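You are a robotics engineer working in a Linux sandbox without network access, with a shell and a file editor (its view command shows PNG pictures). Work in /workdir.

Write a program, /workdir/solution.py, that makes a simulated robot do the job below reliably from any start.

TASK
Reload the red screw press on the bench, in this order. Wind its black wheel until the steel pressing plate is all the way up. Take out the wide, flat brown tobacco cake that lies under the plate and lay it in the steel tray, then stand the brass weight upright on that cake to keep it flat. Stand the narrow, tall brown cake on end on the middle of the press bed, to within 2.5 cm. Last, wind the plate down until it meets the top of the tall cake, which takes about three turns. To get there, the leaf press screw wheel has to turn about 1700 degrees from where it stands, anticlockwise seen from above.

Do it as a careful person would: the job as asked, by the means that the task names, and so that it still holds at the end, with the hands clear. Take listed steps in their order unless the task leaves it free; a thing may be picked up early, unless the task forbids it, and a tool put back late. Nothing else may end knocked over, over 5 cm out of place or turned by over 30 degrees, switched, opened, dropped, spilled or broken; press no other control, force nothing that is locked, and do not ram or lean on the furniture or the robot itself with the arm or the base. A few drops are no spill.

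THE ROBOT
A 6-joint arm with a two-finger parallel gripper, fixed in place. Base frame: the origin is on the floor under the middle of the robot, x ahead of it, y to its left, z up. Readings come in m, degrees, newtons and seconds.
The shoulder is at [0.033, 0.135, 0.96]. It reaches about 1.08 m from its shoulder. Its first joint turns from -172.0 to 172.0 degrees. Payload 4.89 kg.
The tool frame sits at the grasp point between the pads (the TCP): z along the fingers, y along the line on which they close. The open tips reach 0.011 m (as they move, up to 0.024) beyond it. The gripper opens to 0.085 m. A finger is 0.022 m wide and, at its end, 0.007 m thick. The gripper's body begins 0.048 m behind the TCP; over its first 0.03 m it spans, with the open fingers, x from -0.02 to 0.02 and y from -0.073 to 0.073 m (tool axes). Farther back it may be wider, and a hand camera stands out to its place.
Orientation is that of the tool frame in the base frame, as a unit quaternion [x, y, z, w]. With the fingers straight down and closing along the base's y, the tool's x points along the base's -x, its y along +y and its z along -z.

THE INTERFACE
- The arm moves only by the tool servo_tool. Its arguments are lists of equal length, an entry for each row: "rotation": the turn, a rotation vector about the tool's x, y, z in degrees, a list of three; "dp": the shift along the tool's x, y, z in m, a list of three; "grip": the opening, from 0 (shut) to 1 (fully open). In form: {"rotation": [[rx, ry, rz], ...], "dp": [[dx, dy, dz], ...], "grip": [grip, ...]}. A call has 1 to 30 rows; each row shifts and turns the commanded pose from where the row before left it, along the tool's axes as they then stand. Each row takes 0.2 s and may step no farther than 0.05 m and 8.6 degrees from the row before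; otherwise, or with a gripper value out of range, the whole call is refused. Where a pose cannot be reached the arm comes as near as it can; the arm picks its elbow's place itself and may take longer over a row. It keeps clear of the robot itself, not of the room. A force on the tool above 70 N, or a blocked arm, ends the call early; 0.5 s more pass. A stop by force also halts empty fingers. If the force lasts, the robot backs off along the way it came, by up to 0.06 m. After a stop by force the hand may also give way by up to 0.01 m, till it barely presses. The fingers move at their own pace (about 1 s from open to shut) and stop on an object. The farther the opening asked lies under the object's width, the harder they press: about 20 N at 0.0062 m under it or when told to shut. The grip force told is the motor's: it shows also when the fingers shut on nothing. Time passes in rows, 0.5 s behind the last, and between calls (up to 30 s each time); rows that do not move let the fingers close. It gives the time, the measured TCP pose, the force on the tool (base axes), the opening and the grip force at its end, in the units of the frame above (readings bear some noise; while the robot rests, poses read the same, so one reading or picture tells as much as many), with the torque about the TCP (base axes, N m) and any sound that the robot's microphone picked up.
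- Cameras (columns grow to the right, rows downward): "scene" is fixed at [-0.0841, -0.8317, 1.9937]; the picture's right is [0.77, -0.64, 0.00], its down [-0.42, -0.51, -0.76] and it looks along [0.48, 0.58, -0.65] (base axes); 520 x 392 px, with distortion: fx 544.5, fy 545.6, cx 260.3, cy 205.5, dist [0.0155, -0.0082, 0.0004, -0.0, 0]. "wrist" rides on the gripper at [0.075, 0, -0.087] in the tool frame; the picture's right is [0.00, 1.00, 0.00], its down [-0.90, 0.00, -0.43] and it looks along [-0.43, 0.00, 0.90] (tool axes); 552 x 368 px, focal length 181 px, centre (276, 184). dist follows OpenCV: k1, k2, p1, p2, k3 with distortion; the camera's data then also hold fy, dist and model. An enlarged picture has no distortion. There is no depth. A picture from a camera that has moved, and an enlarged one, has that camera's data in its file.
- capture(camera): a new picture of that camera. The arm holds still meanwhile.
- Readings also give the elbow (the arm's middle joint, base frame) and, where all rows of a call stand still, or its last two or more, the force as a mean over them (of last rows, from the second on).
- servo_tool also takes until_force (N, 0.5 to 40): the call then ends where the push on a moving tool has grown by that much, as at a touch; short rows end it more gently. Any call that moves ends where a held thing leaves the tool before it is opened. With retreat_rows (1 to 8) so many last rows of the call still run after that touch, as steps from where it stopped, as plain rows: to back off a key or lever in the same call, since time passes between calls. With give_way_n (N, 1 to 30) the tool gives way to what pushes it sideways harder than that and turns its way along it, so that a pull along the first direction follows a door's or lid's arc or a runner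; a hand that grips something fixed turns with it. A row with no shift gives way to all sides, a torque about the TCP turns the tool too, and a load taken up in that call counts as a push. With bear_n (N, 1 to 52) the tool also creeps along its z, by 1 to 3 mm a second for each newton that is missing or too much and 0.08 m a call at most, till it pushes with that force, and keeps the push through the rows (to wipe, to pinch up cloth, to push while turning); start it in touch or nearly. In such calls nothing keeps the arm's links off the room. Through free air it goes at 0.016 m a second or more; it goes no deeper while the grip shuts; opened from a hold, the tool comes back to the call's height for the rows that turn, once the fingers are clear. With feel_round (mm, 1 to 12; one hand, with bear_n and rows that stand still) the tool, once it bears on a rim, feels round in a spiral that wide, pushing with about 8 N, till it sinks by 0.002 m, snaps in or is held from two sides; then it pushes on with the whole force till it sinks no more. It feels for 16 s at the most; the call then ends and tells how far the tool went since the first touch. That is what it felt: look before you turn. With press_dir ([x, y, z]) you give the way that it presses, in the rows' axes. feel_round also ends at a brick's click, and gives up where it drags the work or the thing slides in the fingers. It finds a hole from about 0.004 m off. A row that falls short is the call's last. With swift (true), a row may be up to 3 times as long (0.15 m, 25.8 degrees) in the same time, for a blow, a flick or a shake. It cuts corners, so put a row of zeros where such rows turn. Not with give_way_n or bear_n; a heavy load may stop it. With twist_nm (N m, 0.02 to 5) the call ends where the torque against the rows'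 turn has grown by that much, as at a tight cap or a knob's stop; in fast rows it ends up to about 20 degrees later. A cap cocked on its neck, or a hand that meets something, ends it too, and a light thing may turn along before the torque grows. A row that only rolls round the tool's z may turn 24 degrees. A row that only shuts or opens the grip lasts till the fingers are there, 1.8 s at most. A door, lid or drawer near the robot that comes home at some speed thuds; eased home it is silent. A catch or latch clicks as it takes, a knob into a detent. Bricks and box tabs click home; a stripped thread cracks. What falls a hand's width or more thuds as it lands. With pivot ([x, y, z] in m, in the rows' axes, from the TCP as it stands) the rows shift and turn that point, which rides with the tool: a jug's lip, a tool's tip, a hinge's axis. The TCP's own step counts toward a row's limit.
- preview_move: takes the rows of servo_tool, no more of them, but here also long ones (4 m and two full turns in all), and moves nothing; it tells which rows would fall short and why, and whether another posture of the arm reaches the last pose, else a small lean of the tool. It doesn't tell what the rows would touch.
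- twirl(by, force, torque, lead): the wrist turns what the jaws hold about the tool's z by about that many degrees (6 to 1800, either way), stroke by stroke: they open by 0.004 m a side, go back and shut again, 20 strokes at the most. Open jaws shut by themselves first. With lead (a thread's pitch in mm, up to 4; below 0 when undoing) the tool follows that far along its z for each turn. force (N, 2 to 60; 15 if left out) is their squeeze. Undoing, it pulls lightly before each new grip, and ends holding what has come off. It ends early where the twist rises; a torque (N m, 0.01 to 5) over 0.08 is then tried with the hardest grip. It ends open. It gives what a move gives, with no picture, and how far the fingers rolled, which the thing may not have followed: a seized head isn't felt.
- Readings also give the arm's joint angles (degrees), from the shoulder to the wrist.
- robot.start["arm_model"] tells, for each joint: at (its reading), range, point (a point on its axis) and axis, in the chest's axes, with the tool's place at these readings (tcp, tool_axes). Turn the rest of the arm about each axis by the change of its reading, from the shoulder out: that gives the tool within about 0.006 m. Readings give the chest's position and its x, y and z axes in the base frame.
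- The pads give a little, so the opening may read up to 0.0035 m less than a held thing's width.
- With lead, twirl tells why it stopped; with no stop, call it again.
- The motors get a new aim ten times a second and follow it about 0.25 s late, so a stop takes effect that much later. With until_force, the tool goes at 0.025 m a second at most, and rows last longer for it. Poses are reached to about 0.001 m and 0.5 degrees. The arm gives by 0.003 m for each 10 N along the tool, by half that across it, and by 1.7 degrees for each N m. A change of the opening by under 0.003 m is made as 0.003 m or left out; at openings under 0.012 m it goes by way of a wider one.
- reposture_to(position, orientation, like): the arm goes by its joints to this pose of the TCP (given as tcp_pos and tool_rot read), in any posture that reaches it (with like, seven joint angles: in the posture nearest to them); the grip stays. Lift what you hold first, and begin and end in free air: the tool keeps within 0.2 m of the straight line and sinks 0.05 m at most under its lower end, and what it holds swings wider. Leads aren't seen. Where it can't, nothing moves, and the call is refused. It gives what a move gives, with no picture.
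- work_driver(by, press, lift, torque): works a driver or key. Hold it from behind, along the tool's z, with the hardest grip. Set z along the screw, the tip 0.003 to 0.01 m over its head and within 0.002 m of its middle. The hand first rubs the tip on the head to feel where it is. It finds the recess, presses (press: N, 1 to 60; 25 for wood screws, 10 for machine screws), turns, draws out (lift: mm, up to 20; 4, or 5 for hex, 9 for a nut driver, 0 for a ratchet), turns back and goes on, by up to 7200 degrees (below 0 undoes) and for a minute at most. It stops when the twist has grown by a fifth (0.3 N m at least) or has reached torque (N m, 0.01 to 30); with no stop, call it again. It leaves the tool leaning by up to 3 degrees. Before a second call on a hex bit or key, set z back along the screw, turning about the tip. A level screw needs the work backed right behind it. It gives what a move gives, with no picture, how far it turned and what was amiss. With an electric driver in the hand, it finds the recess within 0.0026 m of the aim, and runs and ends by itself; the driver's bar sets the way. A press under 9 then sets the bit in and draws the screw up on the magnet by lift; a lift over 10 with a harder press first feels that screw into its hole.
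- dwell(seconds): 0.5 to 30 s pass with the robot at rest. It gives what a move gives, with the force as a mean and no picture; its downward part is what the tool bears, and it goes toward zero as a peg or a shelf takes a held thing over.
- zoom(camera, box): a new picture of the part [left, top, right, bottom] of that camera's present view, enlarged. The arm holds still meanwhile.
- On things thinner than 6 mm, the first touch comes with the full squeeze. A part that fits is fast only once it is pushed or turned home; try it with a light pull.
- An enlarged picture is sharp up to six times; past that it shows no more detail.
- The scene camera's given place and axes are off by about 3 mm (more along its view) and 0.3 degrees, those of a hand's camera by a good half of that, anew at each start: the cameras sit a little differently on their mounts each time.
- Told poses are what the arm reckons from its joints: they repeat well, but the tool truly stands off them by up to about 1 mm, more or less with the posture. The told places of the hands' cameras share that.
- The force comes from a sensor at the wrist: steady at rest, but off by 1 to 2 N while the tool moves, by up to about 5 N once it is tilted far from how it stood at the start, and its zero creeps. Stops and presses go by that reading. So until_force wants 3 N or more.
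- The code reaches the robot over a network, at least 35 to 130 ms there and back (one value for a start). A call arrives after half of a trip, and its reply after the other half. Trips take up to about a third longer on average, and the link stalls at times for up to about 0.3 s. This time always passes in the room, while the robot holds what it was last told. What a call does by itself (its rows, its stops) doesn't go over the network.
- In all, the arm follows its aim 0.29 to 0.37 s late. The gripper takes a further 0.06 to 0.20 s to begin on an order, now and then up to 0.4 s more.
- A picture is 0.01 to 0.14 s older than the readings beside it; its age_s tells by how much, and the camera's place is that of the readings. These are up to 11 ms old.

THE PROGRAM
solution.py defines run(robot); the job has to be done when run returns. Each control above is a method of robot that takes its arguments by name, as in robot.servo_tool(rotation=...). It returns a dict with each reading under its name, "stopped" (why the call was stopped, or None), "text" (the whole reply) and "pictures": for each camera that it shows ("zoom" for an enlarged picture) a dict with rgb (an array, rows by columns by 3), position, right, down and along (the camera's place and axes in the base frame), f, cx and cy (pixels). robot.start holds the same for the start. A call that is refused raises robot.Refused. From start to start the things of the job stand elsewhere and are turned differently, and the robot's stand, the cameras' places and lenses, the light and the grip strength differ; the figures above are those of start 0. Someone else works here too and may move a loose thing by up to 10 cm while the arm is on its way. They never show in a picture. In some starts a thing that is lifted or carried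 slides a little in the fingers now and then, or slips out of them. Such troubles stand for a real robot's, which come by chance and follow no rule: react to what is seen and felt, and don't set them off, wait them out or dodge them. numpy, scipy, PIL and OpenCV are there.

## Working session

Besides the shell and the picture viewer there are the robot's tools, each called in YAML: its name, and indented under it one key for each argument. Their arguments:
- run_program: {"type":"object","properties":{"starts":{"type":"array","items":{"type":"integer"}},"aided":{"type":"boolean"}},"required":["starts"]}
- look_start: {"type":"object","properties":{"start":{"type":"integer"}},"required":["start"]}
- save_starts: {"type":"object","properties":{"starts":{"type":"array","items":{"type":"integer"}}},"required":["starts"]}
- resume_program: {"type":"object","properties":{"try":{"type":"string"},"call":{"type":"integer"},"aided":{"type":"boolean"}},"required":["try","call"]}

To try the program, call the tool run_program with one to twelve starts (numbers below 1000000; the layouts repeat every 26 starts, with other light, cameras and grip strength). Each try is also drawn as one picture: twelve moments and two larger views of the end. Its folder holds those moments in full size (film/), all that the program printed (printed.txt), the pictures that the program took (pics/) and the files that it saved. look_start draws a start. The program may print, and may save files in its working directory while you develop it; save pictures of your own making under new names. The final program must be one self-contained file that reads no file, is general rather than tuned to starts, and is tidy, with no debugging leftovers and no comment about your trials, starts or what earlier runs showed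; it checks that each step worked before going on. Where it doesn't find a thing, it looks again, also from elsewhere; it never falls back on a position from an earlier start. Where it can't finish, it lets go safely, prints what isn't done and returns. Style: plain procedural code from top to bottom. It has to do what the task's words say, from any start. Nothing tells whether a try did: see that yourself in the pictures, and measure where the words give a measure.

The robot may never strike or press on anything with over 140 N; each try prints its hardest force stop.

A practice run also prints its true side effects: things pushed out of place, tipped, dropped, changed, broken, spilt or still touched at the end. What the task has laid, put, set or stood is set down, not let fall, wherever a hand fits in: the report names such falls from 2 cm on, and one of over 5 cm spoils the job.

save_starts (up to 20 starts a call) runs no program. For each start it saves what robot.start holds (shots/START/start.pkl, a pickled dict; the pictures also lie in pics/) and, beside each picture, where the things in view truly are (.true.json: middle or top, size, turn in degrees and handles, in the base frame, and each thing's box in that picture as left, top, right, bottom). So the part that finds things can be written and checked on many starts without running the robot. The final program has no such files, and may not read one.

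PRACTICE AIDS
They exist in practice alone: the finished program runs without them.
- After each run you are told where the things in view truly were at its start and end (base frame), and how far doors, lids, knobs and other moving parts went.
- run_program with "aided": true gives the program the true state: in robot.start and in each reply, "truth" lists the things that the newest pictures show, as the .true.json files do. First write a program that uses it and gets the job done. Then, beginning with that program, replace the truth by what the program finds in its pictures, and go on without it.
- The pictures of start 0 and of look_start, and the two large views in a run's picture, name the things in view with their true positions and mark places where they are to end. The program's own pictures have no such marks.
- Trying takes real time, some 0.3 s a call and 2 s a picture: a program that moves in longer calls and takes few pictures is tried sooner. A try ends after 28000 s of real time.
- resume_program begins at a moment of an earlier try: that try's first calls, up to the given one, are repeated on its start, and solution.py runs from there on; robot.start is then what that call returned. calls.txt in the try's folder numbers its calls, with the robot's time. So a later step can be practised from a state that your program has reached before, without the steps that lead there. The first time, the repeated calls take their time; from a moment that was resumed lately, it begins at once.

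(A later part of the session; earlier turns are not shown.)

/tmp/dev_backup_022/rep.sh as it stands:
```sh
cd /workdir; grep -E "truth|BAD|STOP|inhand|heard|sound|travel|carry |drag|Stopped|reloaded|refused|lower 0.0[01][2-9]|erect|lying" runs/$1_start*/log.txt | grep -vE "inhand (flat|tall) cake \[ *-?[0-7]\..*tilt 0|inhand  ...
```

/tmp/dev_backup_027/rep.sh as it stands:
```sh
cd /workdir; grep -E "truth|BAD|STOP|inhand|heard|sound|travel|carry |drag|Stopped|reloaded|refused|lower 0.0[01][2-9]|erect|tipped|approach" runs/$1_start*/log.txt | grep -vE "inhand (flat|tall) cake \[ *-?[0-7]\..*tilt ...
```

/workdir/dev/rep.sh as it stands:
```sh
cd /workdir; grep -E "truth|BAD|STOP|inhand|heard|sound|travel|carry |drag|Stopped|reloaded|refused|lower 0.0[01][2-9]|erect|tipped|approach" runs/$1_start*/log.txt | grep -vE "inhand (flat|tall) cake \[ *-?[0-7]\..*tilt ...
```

run_program:
  starts: [75,80,86,87,95,101,112,127,89,90,92,99]
  aided: true

```text
start 75: the program ran to its end; ended at 296 s after 157 calls; force stops 0; side effects: none; picture: runs/036_start75/film.png
truly, at the start (base frame, m): leaf press screw wheel middle [0.282, -0.789, 1.119], turned to 1700.0 degrees (shut 0.0, open 2240.0); parts tray top [0.01, -0.75, 0.824], turned 90.0 degrees; test weight middle [0.15, -0.55, 0.851], turned 0.0 degrees; pressed tobacco cake middle [0.3, -0.56, 0.842], turned 0.0 degrees
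truly, at the end (base frame, m): leaf press screw wheel middle [0.271, -0.778, 1.119], turned to 1094.6 degrees (shut 0.0, open 2240.0); pressed tobacco cake middle [0.01, -0.733, 0.836], turned -18.0 degrees; parts tray top [0.01, -0.75, 0.824], turned 90.0 degrees; test weight middle [0.009, -0.733, 0.879], turned -17.0 degrees; parts tray middle [0.01, -0.75, 0.835], turned 90.0 degrees; gloves drawer middle [0.2, -0.645, 0.701], slid to 0.0 (shut 0.0, open 0.348); leaf press platen middle [0.28, -0.78, 0.912], slid to 0.0274 (shut 0.0, open 0.056); leaf conditioner door middle [-0.321, -0.589, 0.993], turned to 0.0 degrees (shut 0.0, open 110.0)
truly, parts that move: leaf press screw wheel turns from 0 (shut) to 2240 (open) degrees: 1700 at the start, -0 to 1700 on the way, 1094.6 at the end; leaf press needle turns from 0 (shut) to 180 (open) degrees: -0 at the start, -0 to -0 on the way, -0 at the end; leaf press platen slides from 0 (shut) to 56 (open) mm: 42.5 at the start, 0 to 42.5 on the way, 27.4 at the end; gloves drawer slides from 0 (shut) to 348 (open) mm: 0 at the start, 0 to 0 on the way, 0 at the end; leaf conditioner door turns from 0 (shut) to 110 (open) degrees: 0 at the start, 0 to 0 on the way, 0 at the end; tags drawer slides from 0 (shut) to 348 (open) mm: 0 at the start, 0 to 0 on the way, 0 at the end
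The press is reloaded. t 295.2 calls 157

start 80: the program ran to its end; ended at 294 s after 161 calls; force stops 0; side effects: none; picture: runs/036_start80/film.png
truly, at the start (base frame, m): leaf press screw wheel middle [0.686, -0.359, 1.119], turned to 1700.0 degrees (shut 0.0, open 2240.0); parts tray top [0.467, -0.523, 0.824], turned 135.0 degrees; test weight middle [0.424, -0.283, 0.851], turned 45.0 degrees; pressed tobacco cake middle [0.537, -0.184, 0.842], turned 45.0 degrees; leaf conditioner door middle [0.119, -0.644, 0.993], turned to 0.0 degrees (shut 0.0, open 110.0)
truly, at the end (base frame, m): leaf press screw wheel middle [0.671, -0.358, 1.119], turned to 1094.8 degrees (shut 0.0, open 2240.0); pressed tobacco cake middle [0.457, -0.51, 0.836], turned 55.0 degrees; test weight middle [0.458, -0.508, 0.879], turned 39.0 degrees; parts tray middle [0.467, -0.523, 0.835], turned 135.0 degrees; gloves drawer middle [0.527, -0.315, 0.701], slid to 0.0 (shut 0.0, open 0.348); leaf press platen middle [0.679, -0.354, 0.912], slid to 0.0274 (shut 0.0, open 0.056); leaf conditioner door middle [0.119, -0.644, 0.993], turned to 0.0 degrees (shut 0.0, open 110.0)
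truly, parts that move: leaf press screw wheel turns from 0 (shut) to 2240 (open) degrees: 1700 at the start, -0 to 1700 on the way, 1094.8 at the end; leaf conditioner door turns from 0 (shut) to 110 (open) degrees: 0 at the start, 0 to 0 on the way, 0 at the end; leaf press needle turns from 0 (shut) to 180 (open) degrees: -0 at the start, -0 to -0 on the way, -0 at the end; leaf press platen slides from 0 (shut) to 56 (open) mm: 42.5 at the start, 0 to 42.5 on the way, 27.4 at the end; gloves drawer slides from 0 (shut) to 348 (open) mm: 0 at the start, 0 to 0 on the way, 0 at the end; tags drawer slides from 0 (shut) to 348 (open) mm: 0 at the start, 0 to 0 on the way, 0 at the end
The press is reloaded. t 294.2 calls 161

start 86: the program ran to its end; ended at 310 s after 166 calls; force stops 0; side effects: none; picture: runs/036_start86/film.png
truly, at the start (base frame, m): leaf press screw wheel middle [0.282, -0.789, 1.119], turned to 1700.0 degrees (shut 0.0, open 2240.0); parts tray top [0.01, -0.75, 0.824], turned 90.0 degrees; test weight middle [0.15, -0.55, 0.851], turned 0.0 degrees; pressed tobacco cake middle [0.3, -0.56, 0.842], turned 0.0 degrees; leaf press bed top [0.28, -0.78, 0.85], turned 180.0 degrees
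truly, at the end (base frame, m): leaf press screw wheel middle [0.271, -0.778, 1.119], turned to 1094.5 degrees (shut 0.0, open 2240.0); pressed tobacco cake middle [0.01, -0.733, 0.836], turned -17.0 degrees; parts tray top [0.01, -0.75, 0.824], turned 90.0 degrees; test weight middle [0.011, -0.733, 0.879], turned -17.0 degrees; parts tray middle [0.01, -0.75, 0.835], turned 90.0 degrees; gloves drawer middle [0.2, -0.645, 0.701], slid to 0.0 (shut 0.0, open 0.348); leaf press platen middle [0.28, -0.78, 0.912], slid to 0.0274 (shut 0.0, open 0.056); leaf conditioner door middle [-0.321, -0.589, 0.993], turned to 0.0 degrees (shut 0.0, open 110.0)
truly, parts that move: leaf press screw wheel turns from 0 (shut) to 2240 (open) degrees: 1700 at the start, -0 to 1700 on the way, 1094.5 at the end; leaf press needle turns from 0 (shut) to 180 (open) degrees: -0 at the start, -0 to -0 on the way, -0 at the end; leaf press platen slides from 0 (shut) to 56 (open) mm: 42.5 at the start, 0 to 42.5 on the way, 27.4 at the end; gloves drawer slides from 0 (shut) to 348 (open) mm: 0 at the start, 0 to 0 on the way, 0 at the end; leaf conditioner door turns from 0 (shut) to 110 (open) degrees: 0 at the start, 0 to 0 on the way, 0 at the end; tags drawer slides from 0 (shut) to 348 (open) mm: 0 at the start, 0 to 0 on the way, 0 at the end
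The press is reloaded. t 309.2 calls 166

start 87: the program ran to its end; ended at 299 s after 161 calls; force stops 0; side effects: none; picture: runs/036_start87/film.png
truly, at the start (base frame, m): leaf press screw wheel middle [0.686, -0.288, 1.119], turned to 1700.0 degrees (shut 0.0, open 2240.0); parts tray top [0.467, -0.453, 0.824], turned 135.0 degrees; test weight middle [0.424, -0.212, 0.851], turned 45.0 degrees; pressed tobacco cake middle [0.537, -0.113, 0.842], turned 45.0 degrees; leaf conditioner door middle [0.119, -0.573, 0.993], turned to 0.0 degrees (shut 0.0, open 110.0); leaf conditioner timer dial middle [-0.04, -0.731, 1.01], turned to -0.0 degrees (shut 0.0, open 120.0)
truly, at the end (base frame, m): leaf press screw wheel middle [0.671, -0.288, 1.119], turned to 1094.6 degrees (shut 0.0, open 2240.0); pressed tobacco cake middle [0.455, -0.438, 0.836], turned 51.0 degrees; parts tray top [0.467, -0.453, 0.824], turned 135.0 degrees; test weight middle [0.455, -0.436, 0.879], turned 39.0 degrees; parts tray middle [0.467, -0.453, 0.835], turned 135.0 degrees; gloves drawer middle [0.527, -0.244, 0.701], slid to 0.0 (shut 0.0, open 0.348); leaf press platen middle [0.679, -0.283, 0.912], slid to 0.0274 (shut 0.0, open 0.056); leaf conditioner door middle [0.119, -0.573, 0.993], turned to 0.0 degrees (shut 0.0, open 110.0)
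truly, parts that move: leaf press screw wheel turns from 0 (shut) to 2240 (open) degrees: 1700 at the start, -0 to 1700 on the way, 1094.6 at the end; leaf conditioner door turns from 0 (shut) to 110 (open) degrees: 0 at the start, 0 to 0 on the way, 0 at the end; leaf conditioner timer dial turns from 0 (shut) to 120 (open) degrees: -0 at the start, -0 to -0 on the way, -0 at the end; leaf press platen slides from 0 (shut) to 56 (open) mm: 42.5 at the start, 0 to 42.5 on the way, 27.4 at the end; leaf press needle turns from 0 (shut) to 180 (open) degrees: -0 at the start, -0 to -0 on the way, -0 at the end; gloves drawer slides from 0 (shut) to 348 (open) mm: 0 at the start, 0 to 0 on the way, 0 at the end; tags drawer slides from 0 (shut) to 348 (open) mm: 0 at the start, 0 to 0 on the way, 0 at the end
The press is reloaded. t 299.1 calls 161

start 95: the program ran to its end; ended at 288 s after 151 calls; force stops 0; side effects: none; picture: runs/036_start95/film.png
truly, at the start (base frame, m): leaf press screw wheel middle [0.43, 0.686, 1.119], turned to 1700.0 degrees (shut 0.0, open 2240.0); pressed tobacco cake middle [0.424, 0.679, 0.862], turned 135.0 degrees; parts tray top [0.594, 0.467, 0.824], turned -135.0 degrees; test weight middle [0.354, 0.424, 0.851], turned 135.0 degrees; pressed tobacco cake middle [0.255, 0.537, 0.842], turned 135.0 degrees; leaf press bed top [0.424, 0.679, 0.85], turned -45.0 degrees
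truly, at the end (base frame, m): leaf press screw wheel middle [0.429, 0.671, 1.119], turned to 1094.8 degrees (shut 0.0, open 2240.0); pressed tobacco cake middle [0.582, 0.453, 0.836], turned 143.0 degrees; parts tray top [0.594, 0.467, 0.824], turned -135.0 degrees; test weight middle [0.583, 0.453, 0.879], turned 105.0 degrees; pressed tobacco cake middle [0.426, 0.678, 0.872], turned 101.0 degrees; leaf press bed top [0.424, 0.679, 0.85], turned -45.0 degrees; parts tray middle [0.594, 0.467, 0.835], turned -135.0 degrees; gloves drawer middle [0.385, 0.527, 0.701], slid to 0.0 (shut 0.0, open 0.348); leaf press platen middle [0.424, 0.679, 0.912], slid to 0.0274 (shut 0.0, open 0.056); leaf conditioner door middle [0.715, 0.119, 0.993], turned to 0.0 degrees (shut 0.0, open 110.0)
truly, parts that move: leaf press screw wheel turns from 0 (shut) to 2240 (open) degrees: 1700 at the start, -0 to 1701 on the way, 1094.8 at the end; leaf press needle turns from 0 (shut) to 180 (open) degrees: -0 at the start, -0 to -0 on the way, -0 at the end; leaf press platen slides from 0 (shut) to 56 (open) mm: 42.5 at the start, 0 to 42.5 on the way, 27.4 at the end; gloves drawer slides from 0 (shut) to 348 (open) mm: 0 at the start, 0 to 0 on the way, 0 at the end; leaf conditioner door turns from 0 (shut) to 110 (open) degrees: 0 at the start, 0 to 0 on the way, 0 at the end; tags drawer slides from 0 (shut) to 348 (open) mm: 0 at the start, 0 to 0 on the way, 0 at the end
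The press is reloaded. t 287.4 calls 151

start 101: the program ran to its end; ended at 311 s after 170 calls; force stops 0; side effects: none; picture: runs/036_start101/film.png
truly, at the start (base frame, m): leaf press screw wheel middle [0.282, -0.789, 1.119], turned to 1700.0 degrees (shut 0.0, open 2240.0); parts tray top [0.01, -0.75, 0.824], turned 90.0 degrees; test weight middle [0.15, -0.55, 0.851], turned 0.0 degrees; pressed tobacco cake middle [0.3, -0.56, 0.842], turned 0.0 degrees
truly, at the end (base frame, m): leaf press screw wheel middle [0.271, -0.778, 1.119], turned to 1094.7 degrees (shut 0.0, open 2240.0); pressed tobacco cake middle [0.01, -0.733, 0.836], turned -14.0 degrees; parts tray top [0.01, -0.75, 0.824], turned 90.0 degrees; test weight middle [0.009, -0.733, 0.879], turned -14.0 degrees; parts tray middle [0.01, -0.75, 0.835], turned 90.0 degrees; gloves drawer middle [0.2, -0.645, 0.701], slid to 0.0 (shut 0.0, open 0.348); leaf press platen middle [0.28, -0.78, 0.912], slid to 0.0274 (shut 0.0, open 0.056); leaf conditioner door middle [-0.321, -0.589, 0.993], turned to 0.0 degrees (shut 0.0, open 110.0)
truly, parts that move: leaf press screw wheel turns from 0 (shut) to 2240 (open) degrees: 1700 at the start, 0 to 1700 on the way, 1094.7 at the end; leaf press needle turns from 0 (shut) to 180 (open) degrees: -0 at the start, -0 to -0 on the way, -0 at the end; leaf press platen slides from 0 (shut) to 56 (open) mm: 42.5 at the start, 0 to 42.5 on the way, 27.4 at the end; gloves drawer slides from 0 (shut) to 348 (open) mm: 0 at the start, 0 to 0 on the way, 0 at the end; leaf conditioner door turns from 0 (shut) to 110 (open) degrees: 0 at the start, 0 to 0 on the way, 0 at the end; tags drawer slides from 0 (shut) to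 348 (open) mm: 0 at the start, 0 to 0 on the way, 0 at the end
The press is reloaded. t 310.7 calls 170

start 112: the program ran to its end; ended at 312 s after 167 calls; force stops 0; side effects: none; picture: runs/036_start112/film.png
truly, at the start (base frame, m): leaf press screw wheel middle [0.282, -0.789, 1.119], turned to 1700.0 degrees (shut 0.0, open 2240.0); pressed tobacco cake middle [0.28, -0.78, 0.862], turned 0.0 degrees; parts tray top [0.01, -0.75, 0.824], turned 90.0 degrees; test weight middle [0.15, -0.55, 0.851], turned 0.0 degrees; pressed tobacco cake middle [0.3, -0.56, 0.842], turned 0.0 degrees; leaf press bed top [0.28, -0.78, 0.85], turned 180.0 degrees
truly, at the end (base frame, m): leaf press screw wheel middle [0.271, -0.778, 1.119], turned to 1094.3 degrees (shut 0.0, open 2240.0); pressed tobacco cake middle [0.008, -0.738, 0.836], turned -15.0 degrees; parts tray top [0.01, -0.75, 0.824], turned 90.0 degrees; test weight middle [0.007, -0.739, 0.879], turned -17.0 degrees; pressed tobacco cake middle [0.285, -0.781, 0.872], turned -15.0 degrees; leaf press bed top [0.28, -0.78, 0.85], turned 180.0 degrees; parts tray middle [0.01, -0.75, 0.835], turned 90.0 degrees; gloves drawer middle [0.2, -0.645, 0.701], slid to 0.0 (shut 0.0, open 0.348); leaf press platen middle [0.28, -0.78, 0.912], slid to 0.0274 (shut 0.0, open 0.056); leaf conditioner door middle [-0.321, -0.589, 0.993], turned to 0.0 degrees (shut 0.0, open 110.0)
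truly, parts that move: leaf press screw wheel turns from 0 (shut) to 2240 (open) degrees: 1700 at the start, -0 to 1700 on the way, 1094.3 at the end; leaf press needle turns from 0 (shut) to 180 (open) degrees: -0 at the start, -0 to -0 on the way, -0 at the end; leaf press platen slides from 0 (shut) to 56 (open) mm: 42.5 at the start, 0 to 42.5 on the way, 27.4 at the end; gloves drawer slides from 0 (shut) to 348 (open) mm: 0 at the start, 0 to 0 on the way, 0 at the end; leaf conditioner door turns from 0 (shut) to 110 (open) degrees: 0 at the start, 0 to 0 on the way, 0 at the end; tags drawer slides from 0 (shut) to 348 (open) mm: 0 at the start, 0 to 0 on the way, 0 at the end
The press is reloaded. t 311.4 calls 167

start 127: the program ran to its end; ended at 285 s after 147 calls; force stops 0; side effects: none; picture: runs/036_start127/film.png
truly, at the start (base frame, m): leaf press screw wheel middle [0.282, -0.789, 1.119], turned to 1700.0 degrees (shut 0.0, open 2240.0); pressed tobacco cake middle [0.28, -0.78, 0.862], turned 0.0 degrees; parts tray top [0.01, -0.75, 0.824], turned 90.0 degrees; test weight middle [0.15, -0.55, 0.851], turned 0.0 degrees; pressed tobacco cake middle [0.3, -0.56, 0.842], turned 0.0 degrees; leaf press bed top [0.28, -0.78, 0.85], turned 180.0 degrees
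truly, at the end (base frame, m): leaf press screw wheel middle [0.271, -0.778, 1.119], turned to 1094.8 degrees (shut 0.0, open 2240.0); pressed tobacco cake middle [0.01, -0.734, 0.836], turned -14.0 degrees; parts tray top [0.01, -0.75, 0.824], turned 90.0 degrees; test weight middle [0.012, -0.735, 0.879], turned -16.0 degrees; pressed tobacco cake middle [0.282, -0.781, 0.872], turned -14.0 degrees; leaf press bed top [0.28, -0.78, 0.85], turned 180.0 degrees; parts tray middle [0.01, -0.75, 0.835], turned 90.0 degrees; gloves drawer middle [0.2, -0.645, 0.701], slid to 0.0 (shut 0.0, open 0.348); leaf press platen middle [0.28, -0.78, 0.912], slid to 0.0274 (shut 0.0, open 0.056); leaf conditioner door middle [-0.321, -0.589, 0.993], turned to 0.0 degrees (shut 0.0, open 110.0)
truly, parts that move: leaf press screw wheel turns from 0 (shut) to 2240 (open) degrees: 1700 at the start, -0 to 1700 on the way, 1094.8 at the end; leaf press needle turns from 0 (shut) to 180 (open) degrees: -0 at the start, -0 to -0 on the way, -0 at the end; leaf press platen slides from 0 (shut) to 56 (open) mm: 42.5 at the start, 0 to 42.5 on the way, 27.4 at the end; gloves drawer slides from 0 (shut) to 348 (open) mm: 0 at the start, 0 to 0 on the way, 0 at the end; leaf conditioner door turns from 0 (shut) to 110 (open) degrees: 0 at the start, 0 to 0 on the way, 0 at the end; tags drawer slides from 0 (shut) to 348 (open) mm: 0 at the start, 0 to 0 on the way, 0 at the end
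The press is reloaded. t 285.1 calls 147

start 89: the program ran to its end; ended at 280 s after 150 calls; force stops 0; side effects: none; picture: runs/036_start89/film.png
truly, at the start (base frame, m): leaf press screw wheel middle [0.616, -0.43, 1.119], turned to 1700.0 degrees (shut 0.0, open 2240.0); parts tray top [0.396, -0.594, 0.824], turned 135.0 degrees; test weight middle [0.353, -0.354, 0.851], turned 45.0 degrees; pressed tobacco cake middle [0.467, -0.255, 0.842], turned 45.0 degrees; leaf press platen middle [0.608, -0.424, 0.897], slid to 0.0425 (shut 0.0, open 0.056)
truly, at the end (base frame, m): leaf press screw wheel middle [0.6, -0.429, 1.119], turned to 1094.6 degrees (shut 0.0, open 2240.0); pressed tobacco cake middle [0.382, -0.581, 0.836], turned 29.0 degrees; parts tray top [0.396, -0.594, 0.824], turned 135.0 degrees; test weight middle [0.381, -0.581, 0.879], turned 38.0 degrees; parts tray middle [0.396, -0.594, 0.835], turned 135.0 degrees; gloves drawer middle [0.456, -0.385, 0.701], slid to 0.0 (shut 0.0, open 0.348); leaf press platen middle [0.608, -0.424, 0.912], slid to 0.0274 (shut 0.0, open 0.056); leaf conditioner door middle [0.048, -0.715, 0.993], turned to 0.0 degrees (shut 0.0, open 110.0)
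truly, parts that move: leaf press screw wheel turns from 0 (shut) to 2240 (open) degrees: 1700 at the start, -0 to 1700.3 on the way, 1094.6 at the end; leaf press platen slides from 0 (shut) to 56 (open) mm: 42.5 at the start, 0 to 42.5 on the way, 27.4 at the end; leaf press needle turns from 0 (shut) to 180 (open) degrees: -0 at the start, -0 to -0 on the way, -0 at the end; gloves drawer slides from 0 (shut) to 348 (open) mm: 0 at the start, 0 to 0 on the way, 0 at the end; leaf conditioner door turns from 0 (shut) to 110 (open) degrees: 0 at the start, 0 to 0 on the way, 0 at the end; tags drawer slides from 0 (shut) to 348 (open) mm: 0 at the start, 0 to 0 on the way, 0 at the end
The press is reloaded. t 279.9 calls 150

start 90: the program ran to its end; ended at 280 s after 147 calls; force stops 0; side effects: none; picture: runs/036_start90/film.png
truly, at the start (base frame, m): leaf press screw wheel middle [0.739, 0.332, 1.119], turned to 1700.0 degrees (shut 0.0, open 2240.0); parts tray top [0.7, 0.06, 0.824], turned -180.0 degrees; test weight middle [0.5, 0.2, 0.851], turned 90.0 degrees; pressed tobacco cake middle [0.51, 0.35, 0.842], turned 90.0 degrees
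truly, at the end (base frame, m): leaf press screw wheel middle [0.728, 0.321, 1.119], turned to 1094.8 degrees (shut 0.0, open 2240.0); pressed tobacco cake middle [0.683, 0.061, 0.836], turned 88.0 degrees; parts tray top [0.7, 0.06, 0.824], turned -180.0 degrees; test weight middle [0.682, 0.063, 0.879], turned 40.0 degrees; parts tray middle [0.7, 0.06, 0.835], turned -180.0 degrees; leaf conditioner door middle [0.539, -0.271, 0.993], turned to 0.0 degrees (shut 0.0, open 110.0); gloves drawer middle [0.595, 0.25, 0.701], slid to 0.0 (shut 0.0, open 0.348); leaf press platen middle [0.73, 0.33, 0.912], slid to 0.0274 (shut 0.0, open 0.056)
truly, parts that move: leaf press screw wheel turns from 0 (shut) to 2240 (open) degrees: 1700 at the start, -0 to 1700 on the way, 1094.8 at the end; leaf press needle turns from 0 (shut) to 180 (open) degrees: -0 at the start, -0 to -0 on the way, -0 at the end; leaf press platen slides from 0 (shut) to 56 (open) mm: 42.5 at the start, 0 to 42.5 on the way, 27.4 at the end; gloves drawer slides from 0 (shut) to 348 (open) mm: 0 at the start, 0 to 0 on the way, 0 at the end; leaf conditioner door turns from 0 (shut) to 110 (open) degrees: 0 at the start, 0 to 0 on the way, 0 at the end; tags drawer slides from 0 (shut) to 348 (open) mm: 0 at the start, 0 to 0 on the way, 0 at the end
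The press is reloaded. t 279.6 calls 147

start 92: the program ran to its end; ended at 279 s after 155 calls; force stops 0; side effects: none; picture: runs/036_start92/film.png
truly, at the start (base frame, m): leaf press screw wheel middle [0.789, -0.118, 1.119], turned to 1700.0 degrees (shut 0.0, open 2240.0); parts tray top [0.75, -0.39, 0.824], turned -180.0 degrees; test weight middle [0.55, -0.25, 0.851], turned 90.0 degrees; pressed tobacco cake middle [0.56, -0.1, 0.842], turned 90.0 degrees
truly, at the end (base frame, m): leaf press screw wheel middle [0.778, -0.129, 1.119], turned to 1094.4 degrees (shut 0.0, open 2240.0); pressed tobacco cake middle [0.733, -0.389, 0.836], turned 37.0 degrees; test weight middle [0.732, -0.388, 0.879], turned 88.0 degrees; parts tray middle [0.75, -0.39, 0.835], turned -180.0 degrees; leaf press platen middle [0.78, -0.12, 0.912], slid to 0.0274 (shut 0.0, open 0.056); gloves drawer middle [0.645, -0.2, 0.701], slid to 0.0 (shut 0.0, open 0.348); leaf conditioner door middle [0.59, -0.721, 0.993], turned to 0.0 degrees (shut 0.0, open 110.0)
truly, parts that move: leaf press screw wheel turns from 0 (shut) to 2240 (open) degrees: 1700 at the start, -0 to 1700 on the way, 1094.4 at the end; leaf press needle turns from 0 (shut) to 180 (open) degrees: -0 at the start, -0 to -0 on the way, -0 at the end; leaf press platen slides from 0 (shut) to 56 (open) mm: 42.5 at the start, 0 to 42.5 on the way, 27.4 at the end; gloves drawer slides from 0 (shut) to 348 (open) mm: 0 at the start, 0 to 0 on the way, 0 at the end; leaf conditioner door turns from 0 (shut) to 110 (open) degrees: 0 at the start, 0 to 0 on the way, 0 at the end; tags drawer slides from 0 (shut) to 348 (open) mm: 0 at the start, 0 to 0 on the way, 0 at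 the end
The press is reloaded. t 279.2 calls 155

start 99: the program ran to its end; ended at 275 s after 149 calls; force stops 0; side effects: none; picture: runs/036_start99/film.png
truly, at the start (base frame, m): leaf press screw wheel middle [0.686, -0.359, 1.119], turned to 1700.0 degrees (shut 0.0, open 2240.0); pressed tobacco cake middle [0.679, -0.354, 0.862], turned 45.0 degrees; parts tray top [0.467, -0.523, 0.824], turned 135.0 degrees; test weight middle [0.424, -0.283, 0.851], turned 45.0 degrees; pressed tobacco cake middle [0.537, -0.184, 0.842], turned 45.0 degrees; leaf press bed top [0.679, -0.354, 0.85], turned -135.0 degrees; leaf conditioner door middle [0.119, -0.644, 0.993], turned to 0.0 degrees (shut 0.0, open 110.0)
truly, at the end (base frame, m): leaf press screw wheel middle [0.671, -0.358, 1.119], turned to 1094.7 degrees (shut 0.0, open 2240.0); pressed tobacco cake middle [0.455, -0.512, 0.836], turned 50.0 degrees; parts tray top [0.467, -0.523, 0.824], turned 135.0 degrees; test weight middle [0.455, -0.511, 0.879], turned 38.0 degrees; pressed tobacco cake middle [0.679, -0.354, 0.872], turned 17.0 degrees; leaf press bed top [0.679, -0.354, 0.85], turned -135.0 degrees; parts tray middle [0.467, -0.523, 0.835], turned 135.0 degrees; gloves drawer middle [0.527, -0.315, 0.701], slid to 0.0 (shut 0.0, open 0.348); leaf press platen middle [0.679, -0.354, 0.912], slid to 0.0274 (shut 0.0, open 0.056); leaf conditioner door middle [0.119, -0.644, 0.993], turned to 0.0 degrees (shut 0.0, open 110.0)
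truly, parts that move: leaf press screw wheel turns from 0 (shut) to 2240 (open) degrees: 1700 at the start, -0 to 1700.5 on the way, 1094.7 at the end; leaf conditioner door turns from 0 (shut) to 110 (open) degrees: 0 at the start, 0 to 0 on the way, 0 at the end; leaf press needle turns from 0 (shut) to 180 (open) degrees: -0 at the start, -0 to -0 on the way, -0 at the end; leaf press platen slides from 0 (shut) to 56 (open) mm: 42.5 at the start, 0 to 42.5 on the way, 27.4 at the end; gloves drawer slides from 0 (shut) to 348 (open) mm: 0 at the start, 0 to 0 on the way, 0 at the end; tags drawer slides from 0 (shut) to 348 (open) mm: 0 at the start, 0 to 0 on the way, 0 at the end
The press is reloaded. t 274.9 calls 149
```

```bash
cd /workdir; sh dev/rep.sh 036
```

```text
start101/ truth weight [-0.2276 -0.133   0.851 ] -> [-0.2565 -0.187   0.851 ] tilt 0 yaw -6.0 tcp [-0.2684 -0.1119  0.8864]
start101/ [198.5] travel [-0.33 -0.06  1.  ] room 0.0117 enough 0.0139 1
start101/ The press is reloaded.
start112/ [197.9] travel [-0.33 -0.06  1.  ] room 0.0118 enough 0.0145 1
start112/ The press is reloaded.
start127/ [175.1] travel [-0.33 -0.06  1.  ] room 0.0117 enough 0.0141 1
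start127/ The press is reloaded.
start75/ inhand flat cake [-4.1992  0.9268 15.5283] tilt 1 at [-0.1462 -0.2101  0.88  ] gap 0.0589 t 133.8
start75/ [185.1] travel [-0.33 -0.06  1.  ] room 0.0117 enough 0.0142 1
start75/ The press is reloaded.
start80/ inhand weight [ 5.333  -0.1019  6.5022] tilt 0 at [-0.1538 -0.2296  0.899 ] gap 0.0421 t 164.5
start80/ truth tall cake [-0.217   0.0184  0.842 ] -> [-0.2031 -0.0157  0.842 ] tilt 0 yaw 40.0 tcp [-0.2931 -0.0131  0.9156]
start80/ truth tall cake [-0.2031 -0.0157  0.842 ] -> [-0.1941 -0.0405  0.842 ] tilt 0 yaw 39.0 tcp [-0.2928 -0.0131  0.9156]
start80/ The press is reloaded.
start86/ call 72 servo_tool STOP stopped in row 5: the held thing left the tool [-4.8, 4.0, 0.0]
start86/ inhand weight [-36.0158  -0.0902  31.7213] tilt 0 at [-0.2329 -0.1302  0.851 ] gap 0.0217 t 149.9
start86/ [149.9] carry 0.0217 [-4.0423 -4.7644  0.    ] stopped in row 5: the held thing left the tool
start86/ [160.3]   tipped weight [-0.229 -0.131  0.85 ] tilt 0 az 0 [1. 1.] [(1.39, 3), (1.31, 0)] true tilt 0 err [ 4.   0.1 -0.5]
start86/ [203.0] travel [-0.33 -0.06  1.  ] room 0.0116 enough 0.0142 1
start86/ inhand tall cake [-2.8054  0.7298  6.6706] tilt 1 at [-0.0618  0.0003  0.89  ] gap 0.0374 t 223.9
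start86/ The press is reloaded.
start87/ truth tall cake [-0.221   0.0186  0.842 ] -> [-0.2642 -0.0132  0.842 ] tilt 0 yaw 47.0 tcp [-0.2788 -0.0359  0.915 ]
start87/ The press is reloaded.
start89/ truth weight [-0.2256 -0.1295  0.851 ] -> [-0.1783 -0.1516  0.851 ] tilt 0 yaw 47.0 tcp [-0.27   -0.109   0.8864]
start89/ inhand weight [6.9993 0.4658 5.5211] tilt 0 at [-0.1575 -0.2394  0.9   ] gap 0.0416 t 156.7
start89/ inhand weight [3.3305 0.3386 7.3248] tilt 3 at [-0.0473 -0.271   0.896 ] gap 0.0416 t 160.3
start89/ [164.0] lower 0.0031 True [-1.4006  3.1174 -4.5   ] 0.0416
start89/ [165.3] lower 0.0027 True [-1.1177  3.1162 -5.8   ] 0.0416
start89/ inhand tall cake [-1.9297  0.3566 11.5628] tilt 2 at [-0.0574  0.0006  0.889 ] gap 0.0372 t 189.4
start89/ The press is reloaded.
start90/ [12.5] travel [-0.33 -0.06  1.  ] room 0.0156 enough 0.0164 2
start90/ The press is reloaded.
start92/ The press is reloaded.
start95/ inhand weight [5.1382 0.0676 6.7189] tilt 0 at [-0.1516 -0.2333  0.899 ] gap 0.0417 t 161.9
start95/ The press is reloaded.
start99/ The press is reloaded.
```

View /workdir/runs/036_start86/film.png

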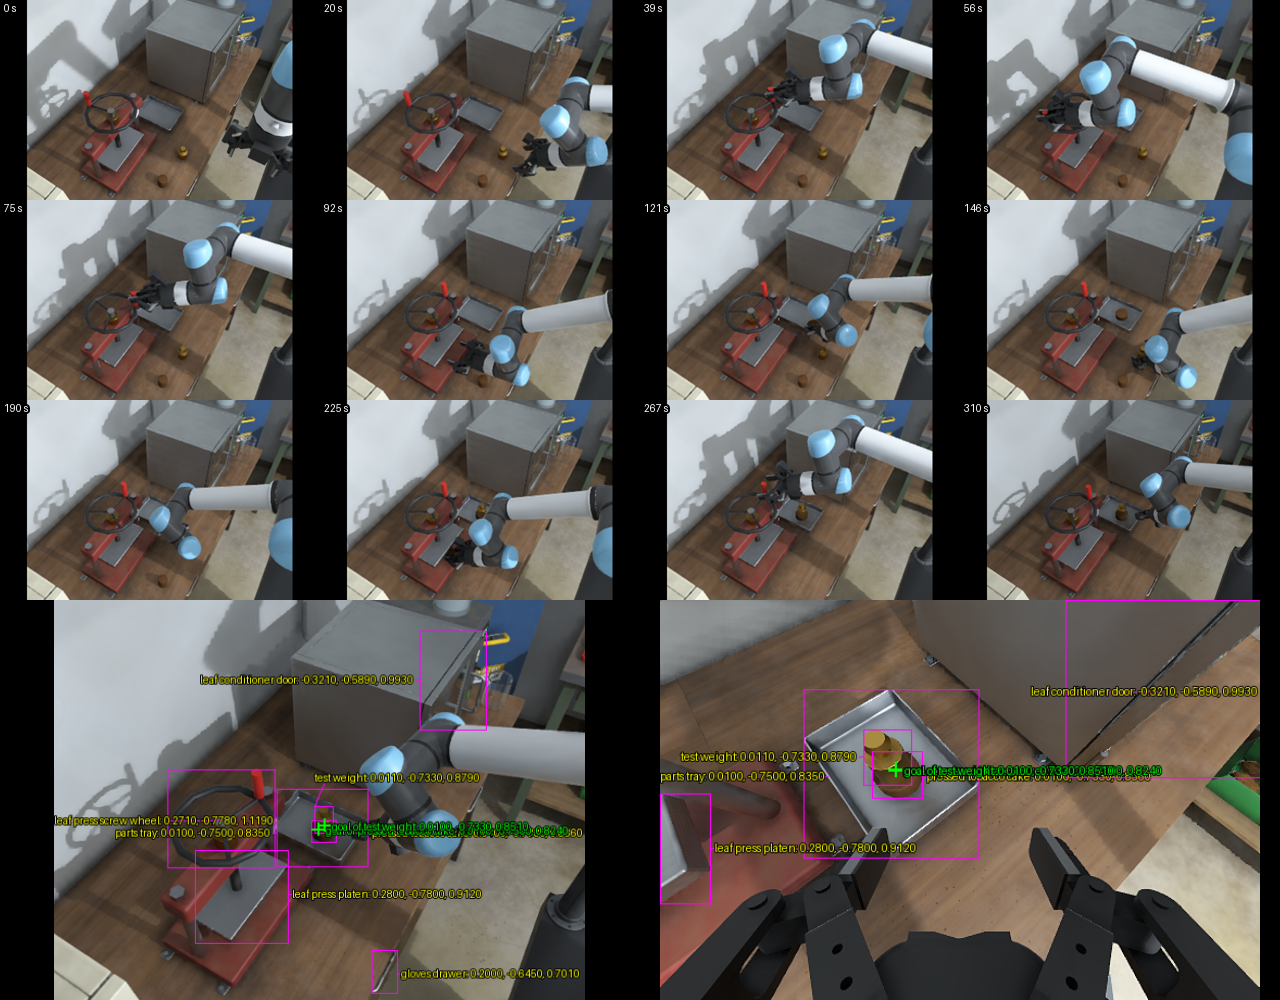

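```bash
cd /workdir && for n in 86 92; do tail -22 runs/036_start$n/log.txt | cut -c1-160 | head -12; done
```

```text
[253.1]   seen tall cake [-0.001  0.     0.85 ] [ 1.    0.28 -0.12  0.37] err [0.2 0.4 0. ]
[253.1] STEP wind the plate down
[254.7]   seen tall cake [0.   0.   0.85] [ 1.    0.62 -0.17  0.4 ] err [0.9 0.5 0. ]
[255.8]   plate 0.9244999999999933 err 2.0
[255.8] press [-0.1717 -1.0093 -0.6896] 0.81
[260.2]   handle -87.51848088327849 err 2.5
[270.9] turn 80.0 wheel 77.8 Ft 3.3 Fr -3.5 False 0.0175 22.8
[274.3] turn 240.0 wheel 236.5 Ft 2.7 Fr -9.0 False 0.0175 23.0
[280.0] turn 540.0 wheel 538.4 Ft 3.2 Fr -7.6 False 0.0175 22.6
[285.7] turn 840.0 wheel 838.1 Ft 3.4 Fr -3.2 False 0.0175 22.9
[289.9] turn 1050.0 wheel 1046.0 Ft 3.1 Fr 3.6 False 0.0175 23.1
[293.6] turn 1095.0 wheel 1091.3 Ft 3.4 Fr 5.1 False 0.0175 22.9
[216.5]   seen tall cake [-0.003  0.001  0.85 ] [ 1.    0.64 -0.17  0.39] err [-3.7  1.2  0. ]
[217.6]   plate 0.9214999999999937 err -1.0
[217.6] press [-0.0306 -0.5221 -0.3605] 1.00
[222.1]   handle -89.7771560910027 err 0.2
[232.5] turn 80.0 wheel 78.8 Ft 5.2 Fr -2.0 False 0.018 34.2
[236.1] turn 240.0 wheel 238.8 Ft 5.3 Fr -4.2 False 0.0177 34.8
[241.8] turn 540.0 wheel 539.4 Ft 4.1 Fr -0.8 False 0.0177 35.1
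[247.5] turn 840.0 wheel 839.2 Ft 4.2 Fr -1.1 False 0.018 34.8
[249.8] turn 930.0 wheel 930.2 Ft 3.7 Fr -2.4 False 0.0177 34.4
[253.5] turn 975.0 wheel 973.1 Ft 4.4 Fr -1.9 False 0.0171 34.5
[257.2] turn 1020.0 wheel 1017.8 Ft 4.6 Fr 2.8 False 0.0177 34.1
[260.9] turn 1065.0 wheel 1062.9 Ft 4.5 Fr 2.1 False 0.0177 34.7
```

```bash
cd /workdir && for n in 86 92; do tail -11 runs/036_start$n/log.txt | cut -c1-160 | head -8; done; tail -14 runs/036_start92/calls.txt
```

```text
[293.6] turn 1095.0 wheel 1091.3 Ft 3.4 Fr 5.1 False 0.0175 22.9
[295.4] turn 1100.5 wheel 1097.8 Ft 9.0 Fr 1.5 True 0.0175 22.6
[296.2] turn 1102.0 wheel 1098.2 Ft 11.4 Fr 1.5 False 0.0175 23.1
[297.1] turn 1103.5 wheel 1099.0 Ft 14.4 Fr 2.3 False 0.0175 23.5
[302.8] released 1094.5
[305.2]   plate 0.8969999999999964 err 1.9
[305.2] press [0.1611 0.428  0.3036] 0.81
[305.2] STEP check the tray
[260.9] turn 1065.0 wheel 1062.9 Ft 4.5 Fr 2.1 False 0.0177 34.7
[264.5] turn 1099.0 wheel 1097.9 Ft 7.3 Fr 1.4 True 0.0177 34.2
[265.4] turn 1100.5 wheel 1097.9 Ft 10.8 Fr 0.3 False 0.0177 34.6
[266.3] turn 1102.0 wheel 1099.0 Ft 15.5 Fr 0.8 False 0.0177 35.6
[272.2] released 1094.4
[276.1]   plate 0.8944999999999966 err -0.6
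[276.1] press [ 0.1199 -0.6996  0.1362] 1.00
[276.1] STEP check the tray
142 265.4 s servo_tool
143 266.3 s servo_tool
144 268.7 s servo_tool
145 270.4 s servo_tool
146 271.3 s servo_tool
147 272.2 s servo_tool
148 274.3 s servo_tool
149 275.2 s servo_tool
150 276.1 s servo_tool
151 276.1 s zoom
152 278.3 s servo_tool
153 279.2 s servo_tool
154 279.2 s zoom
155 279.5 s zoom
```

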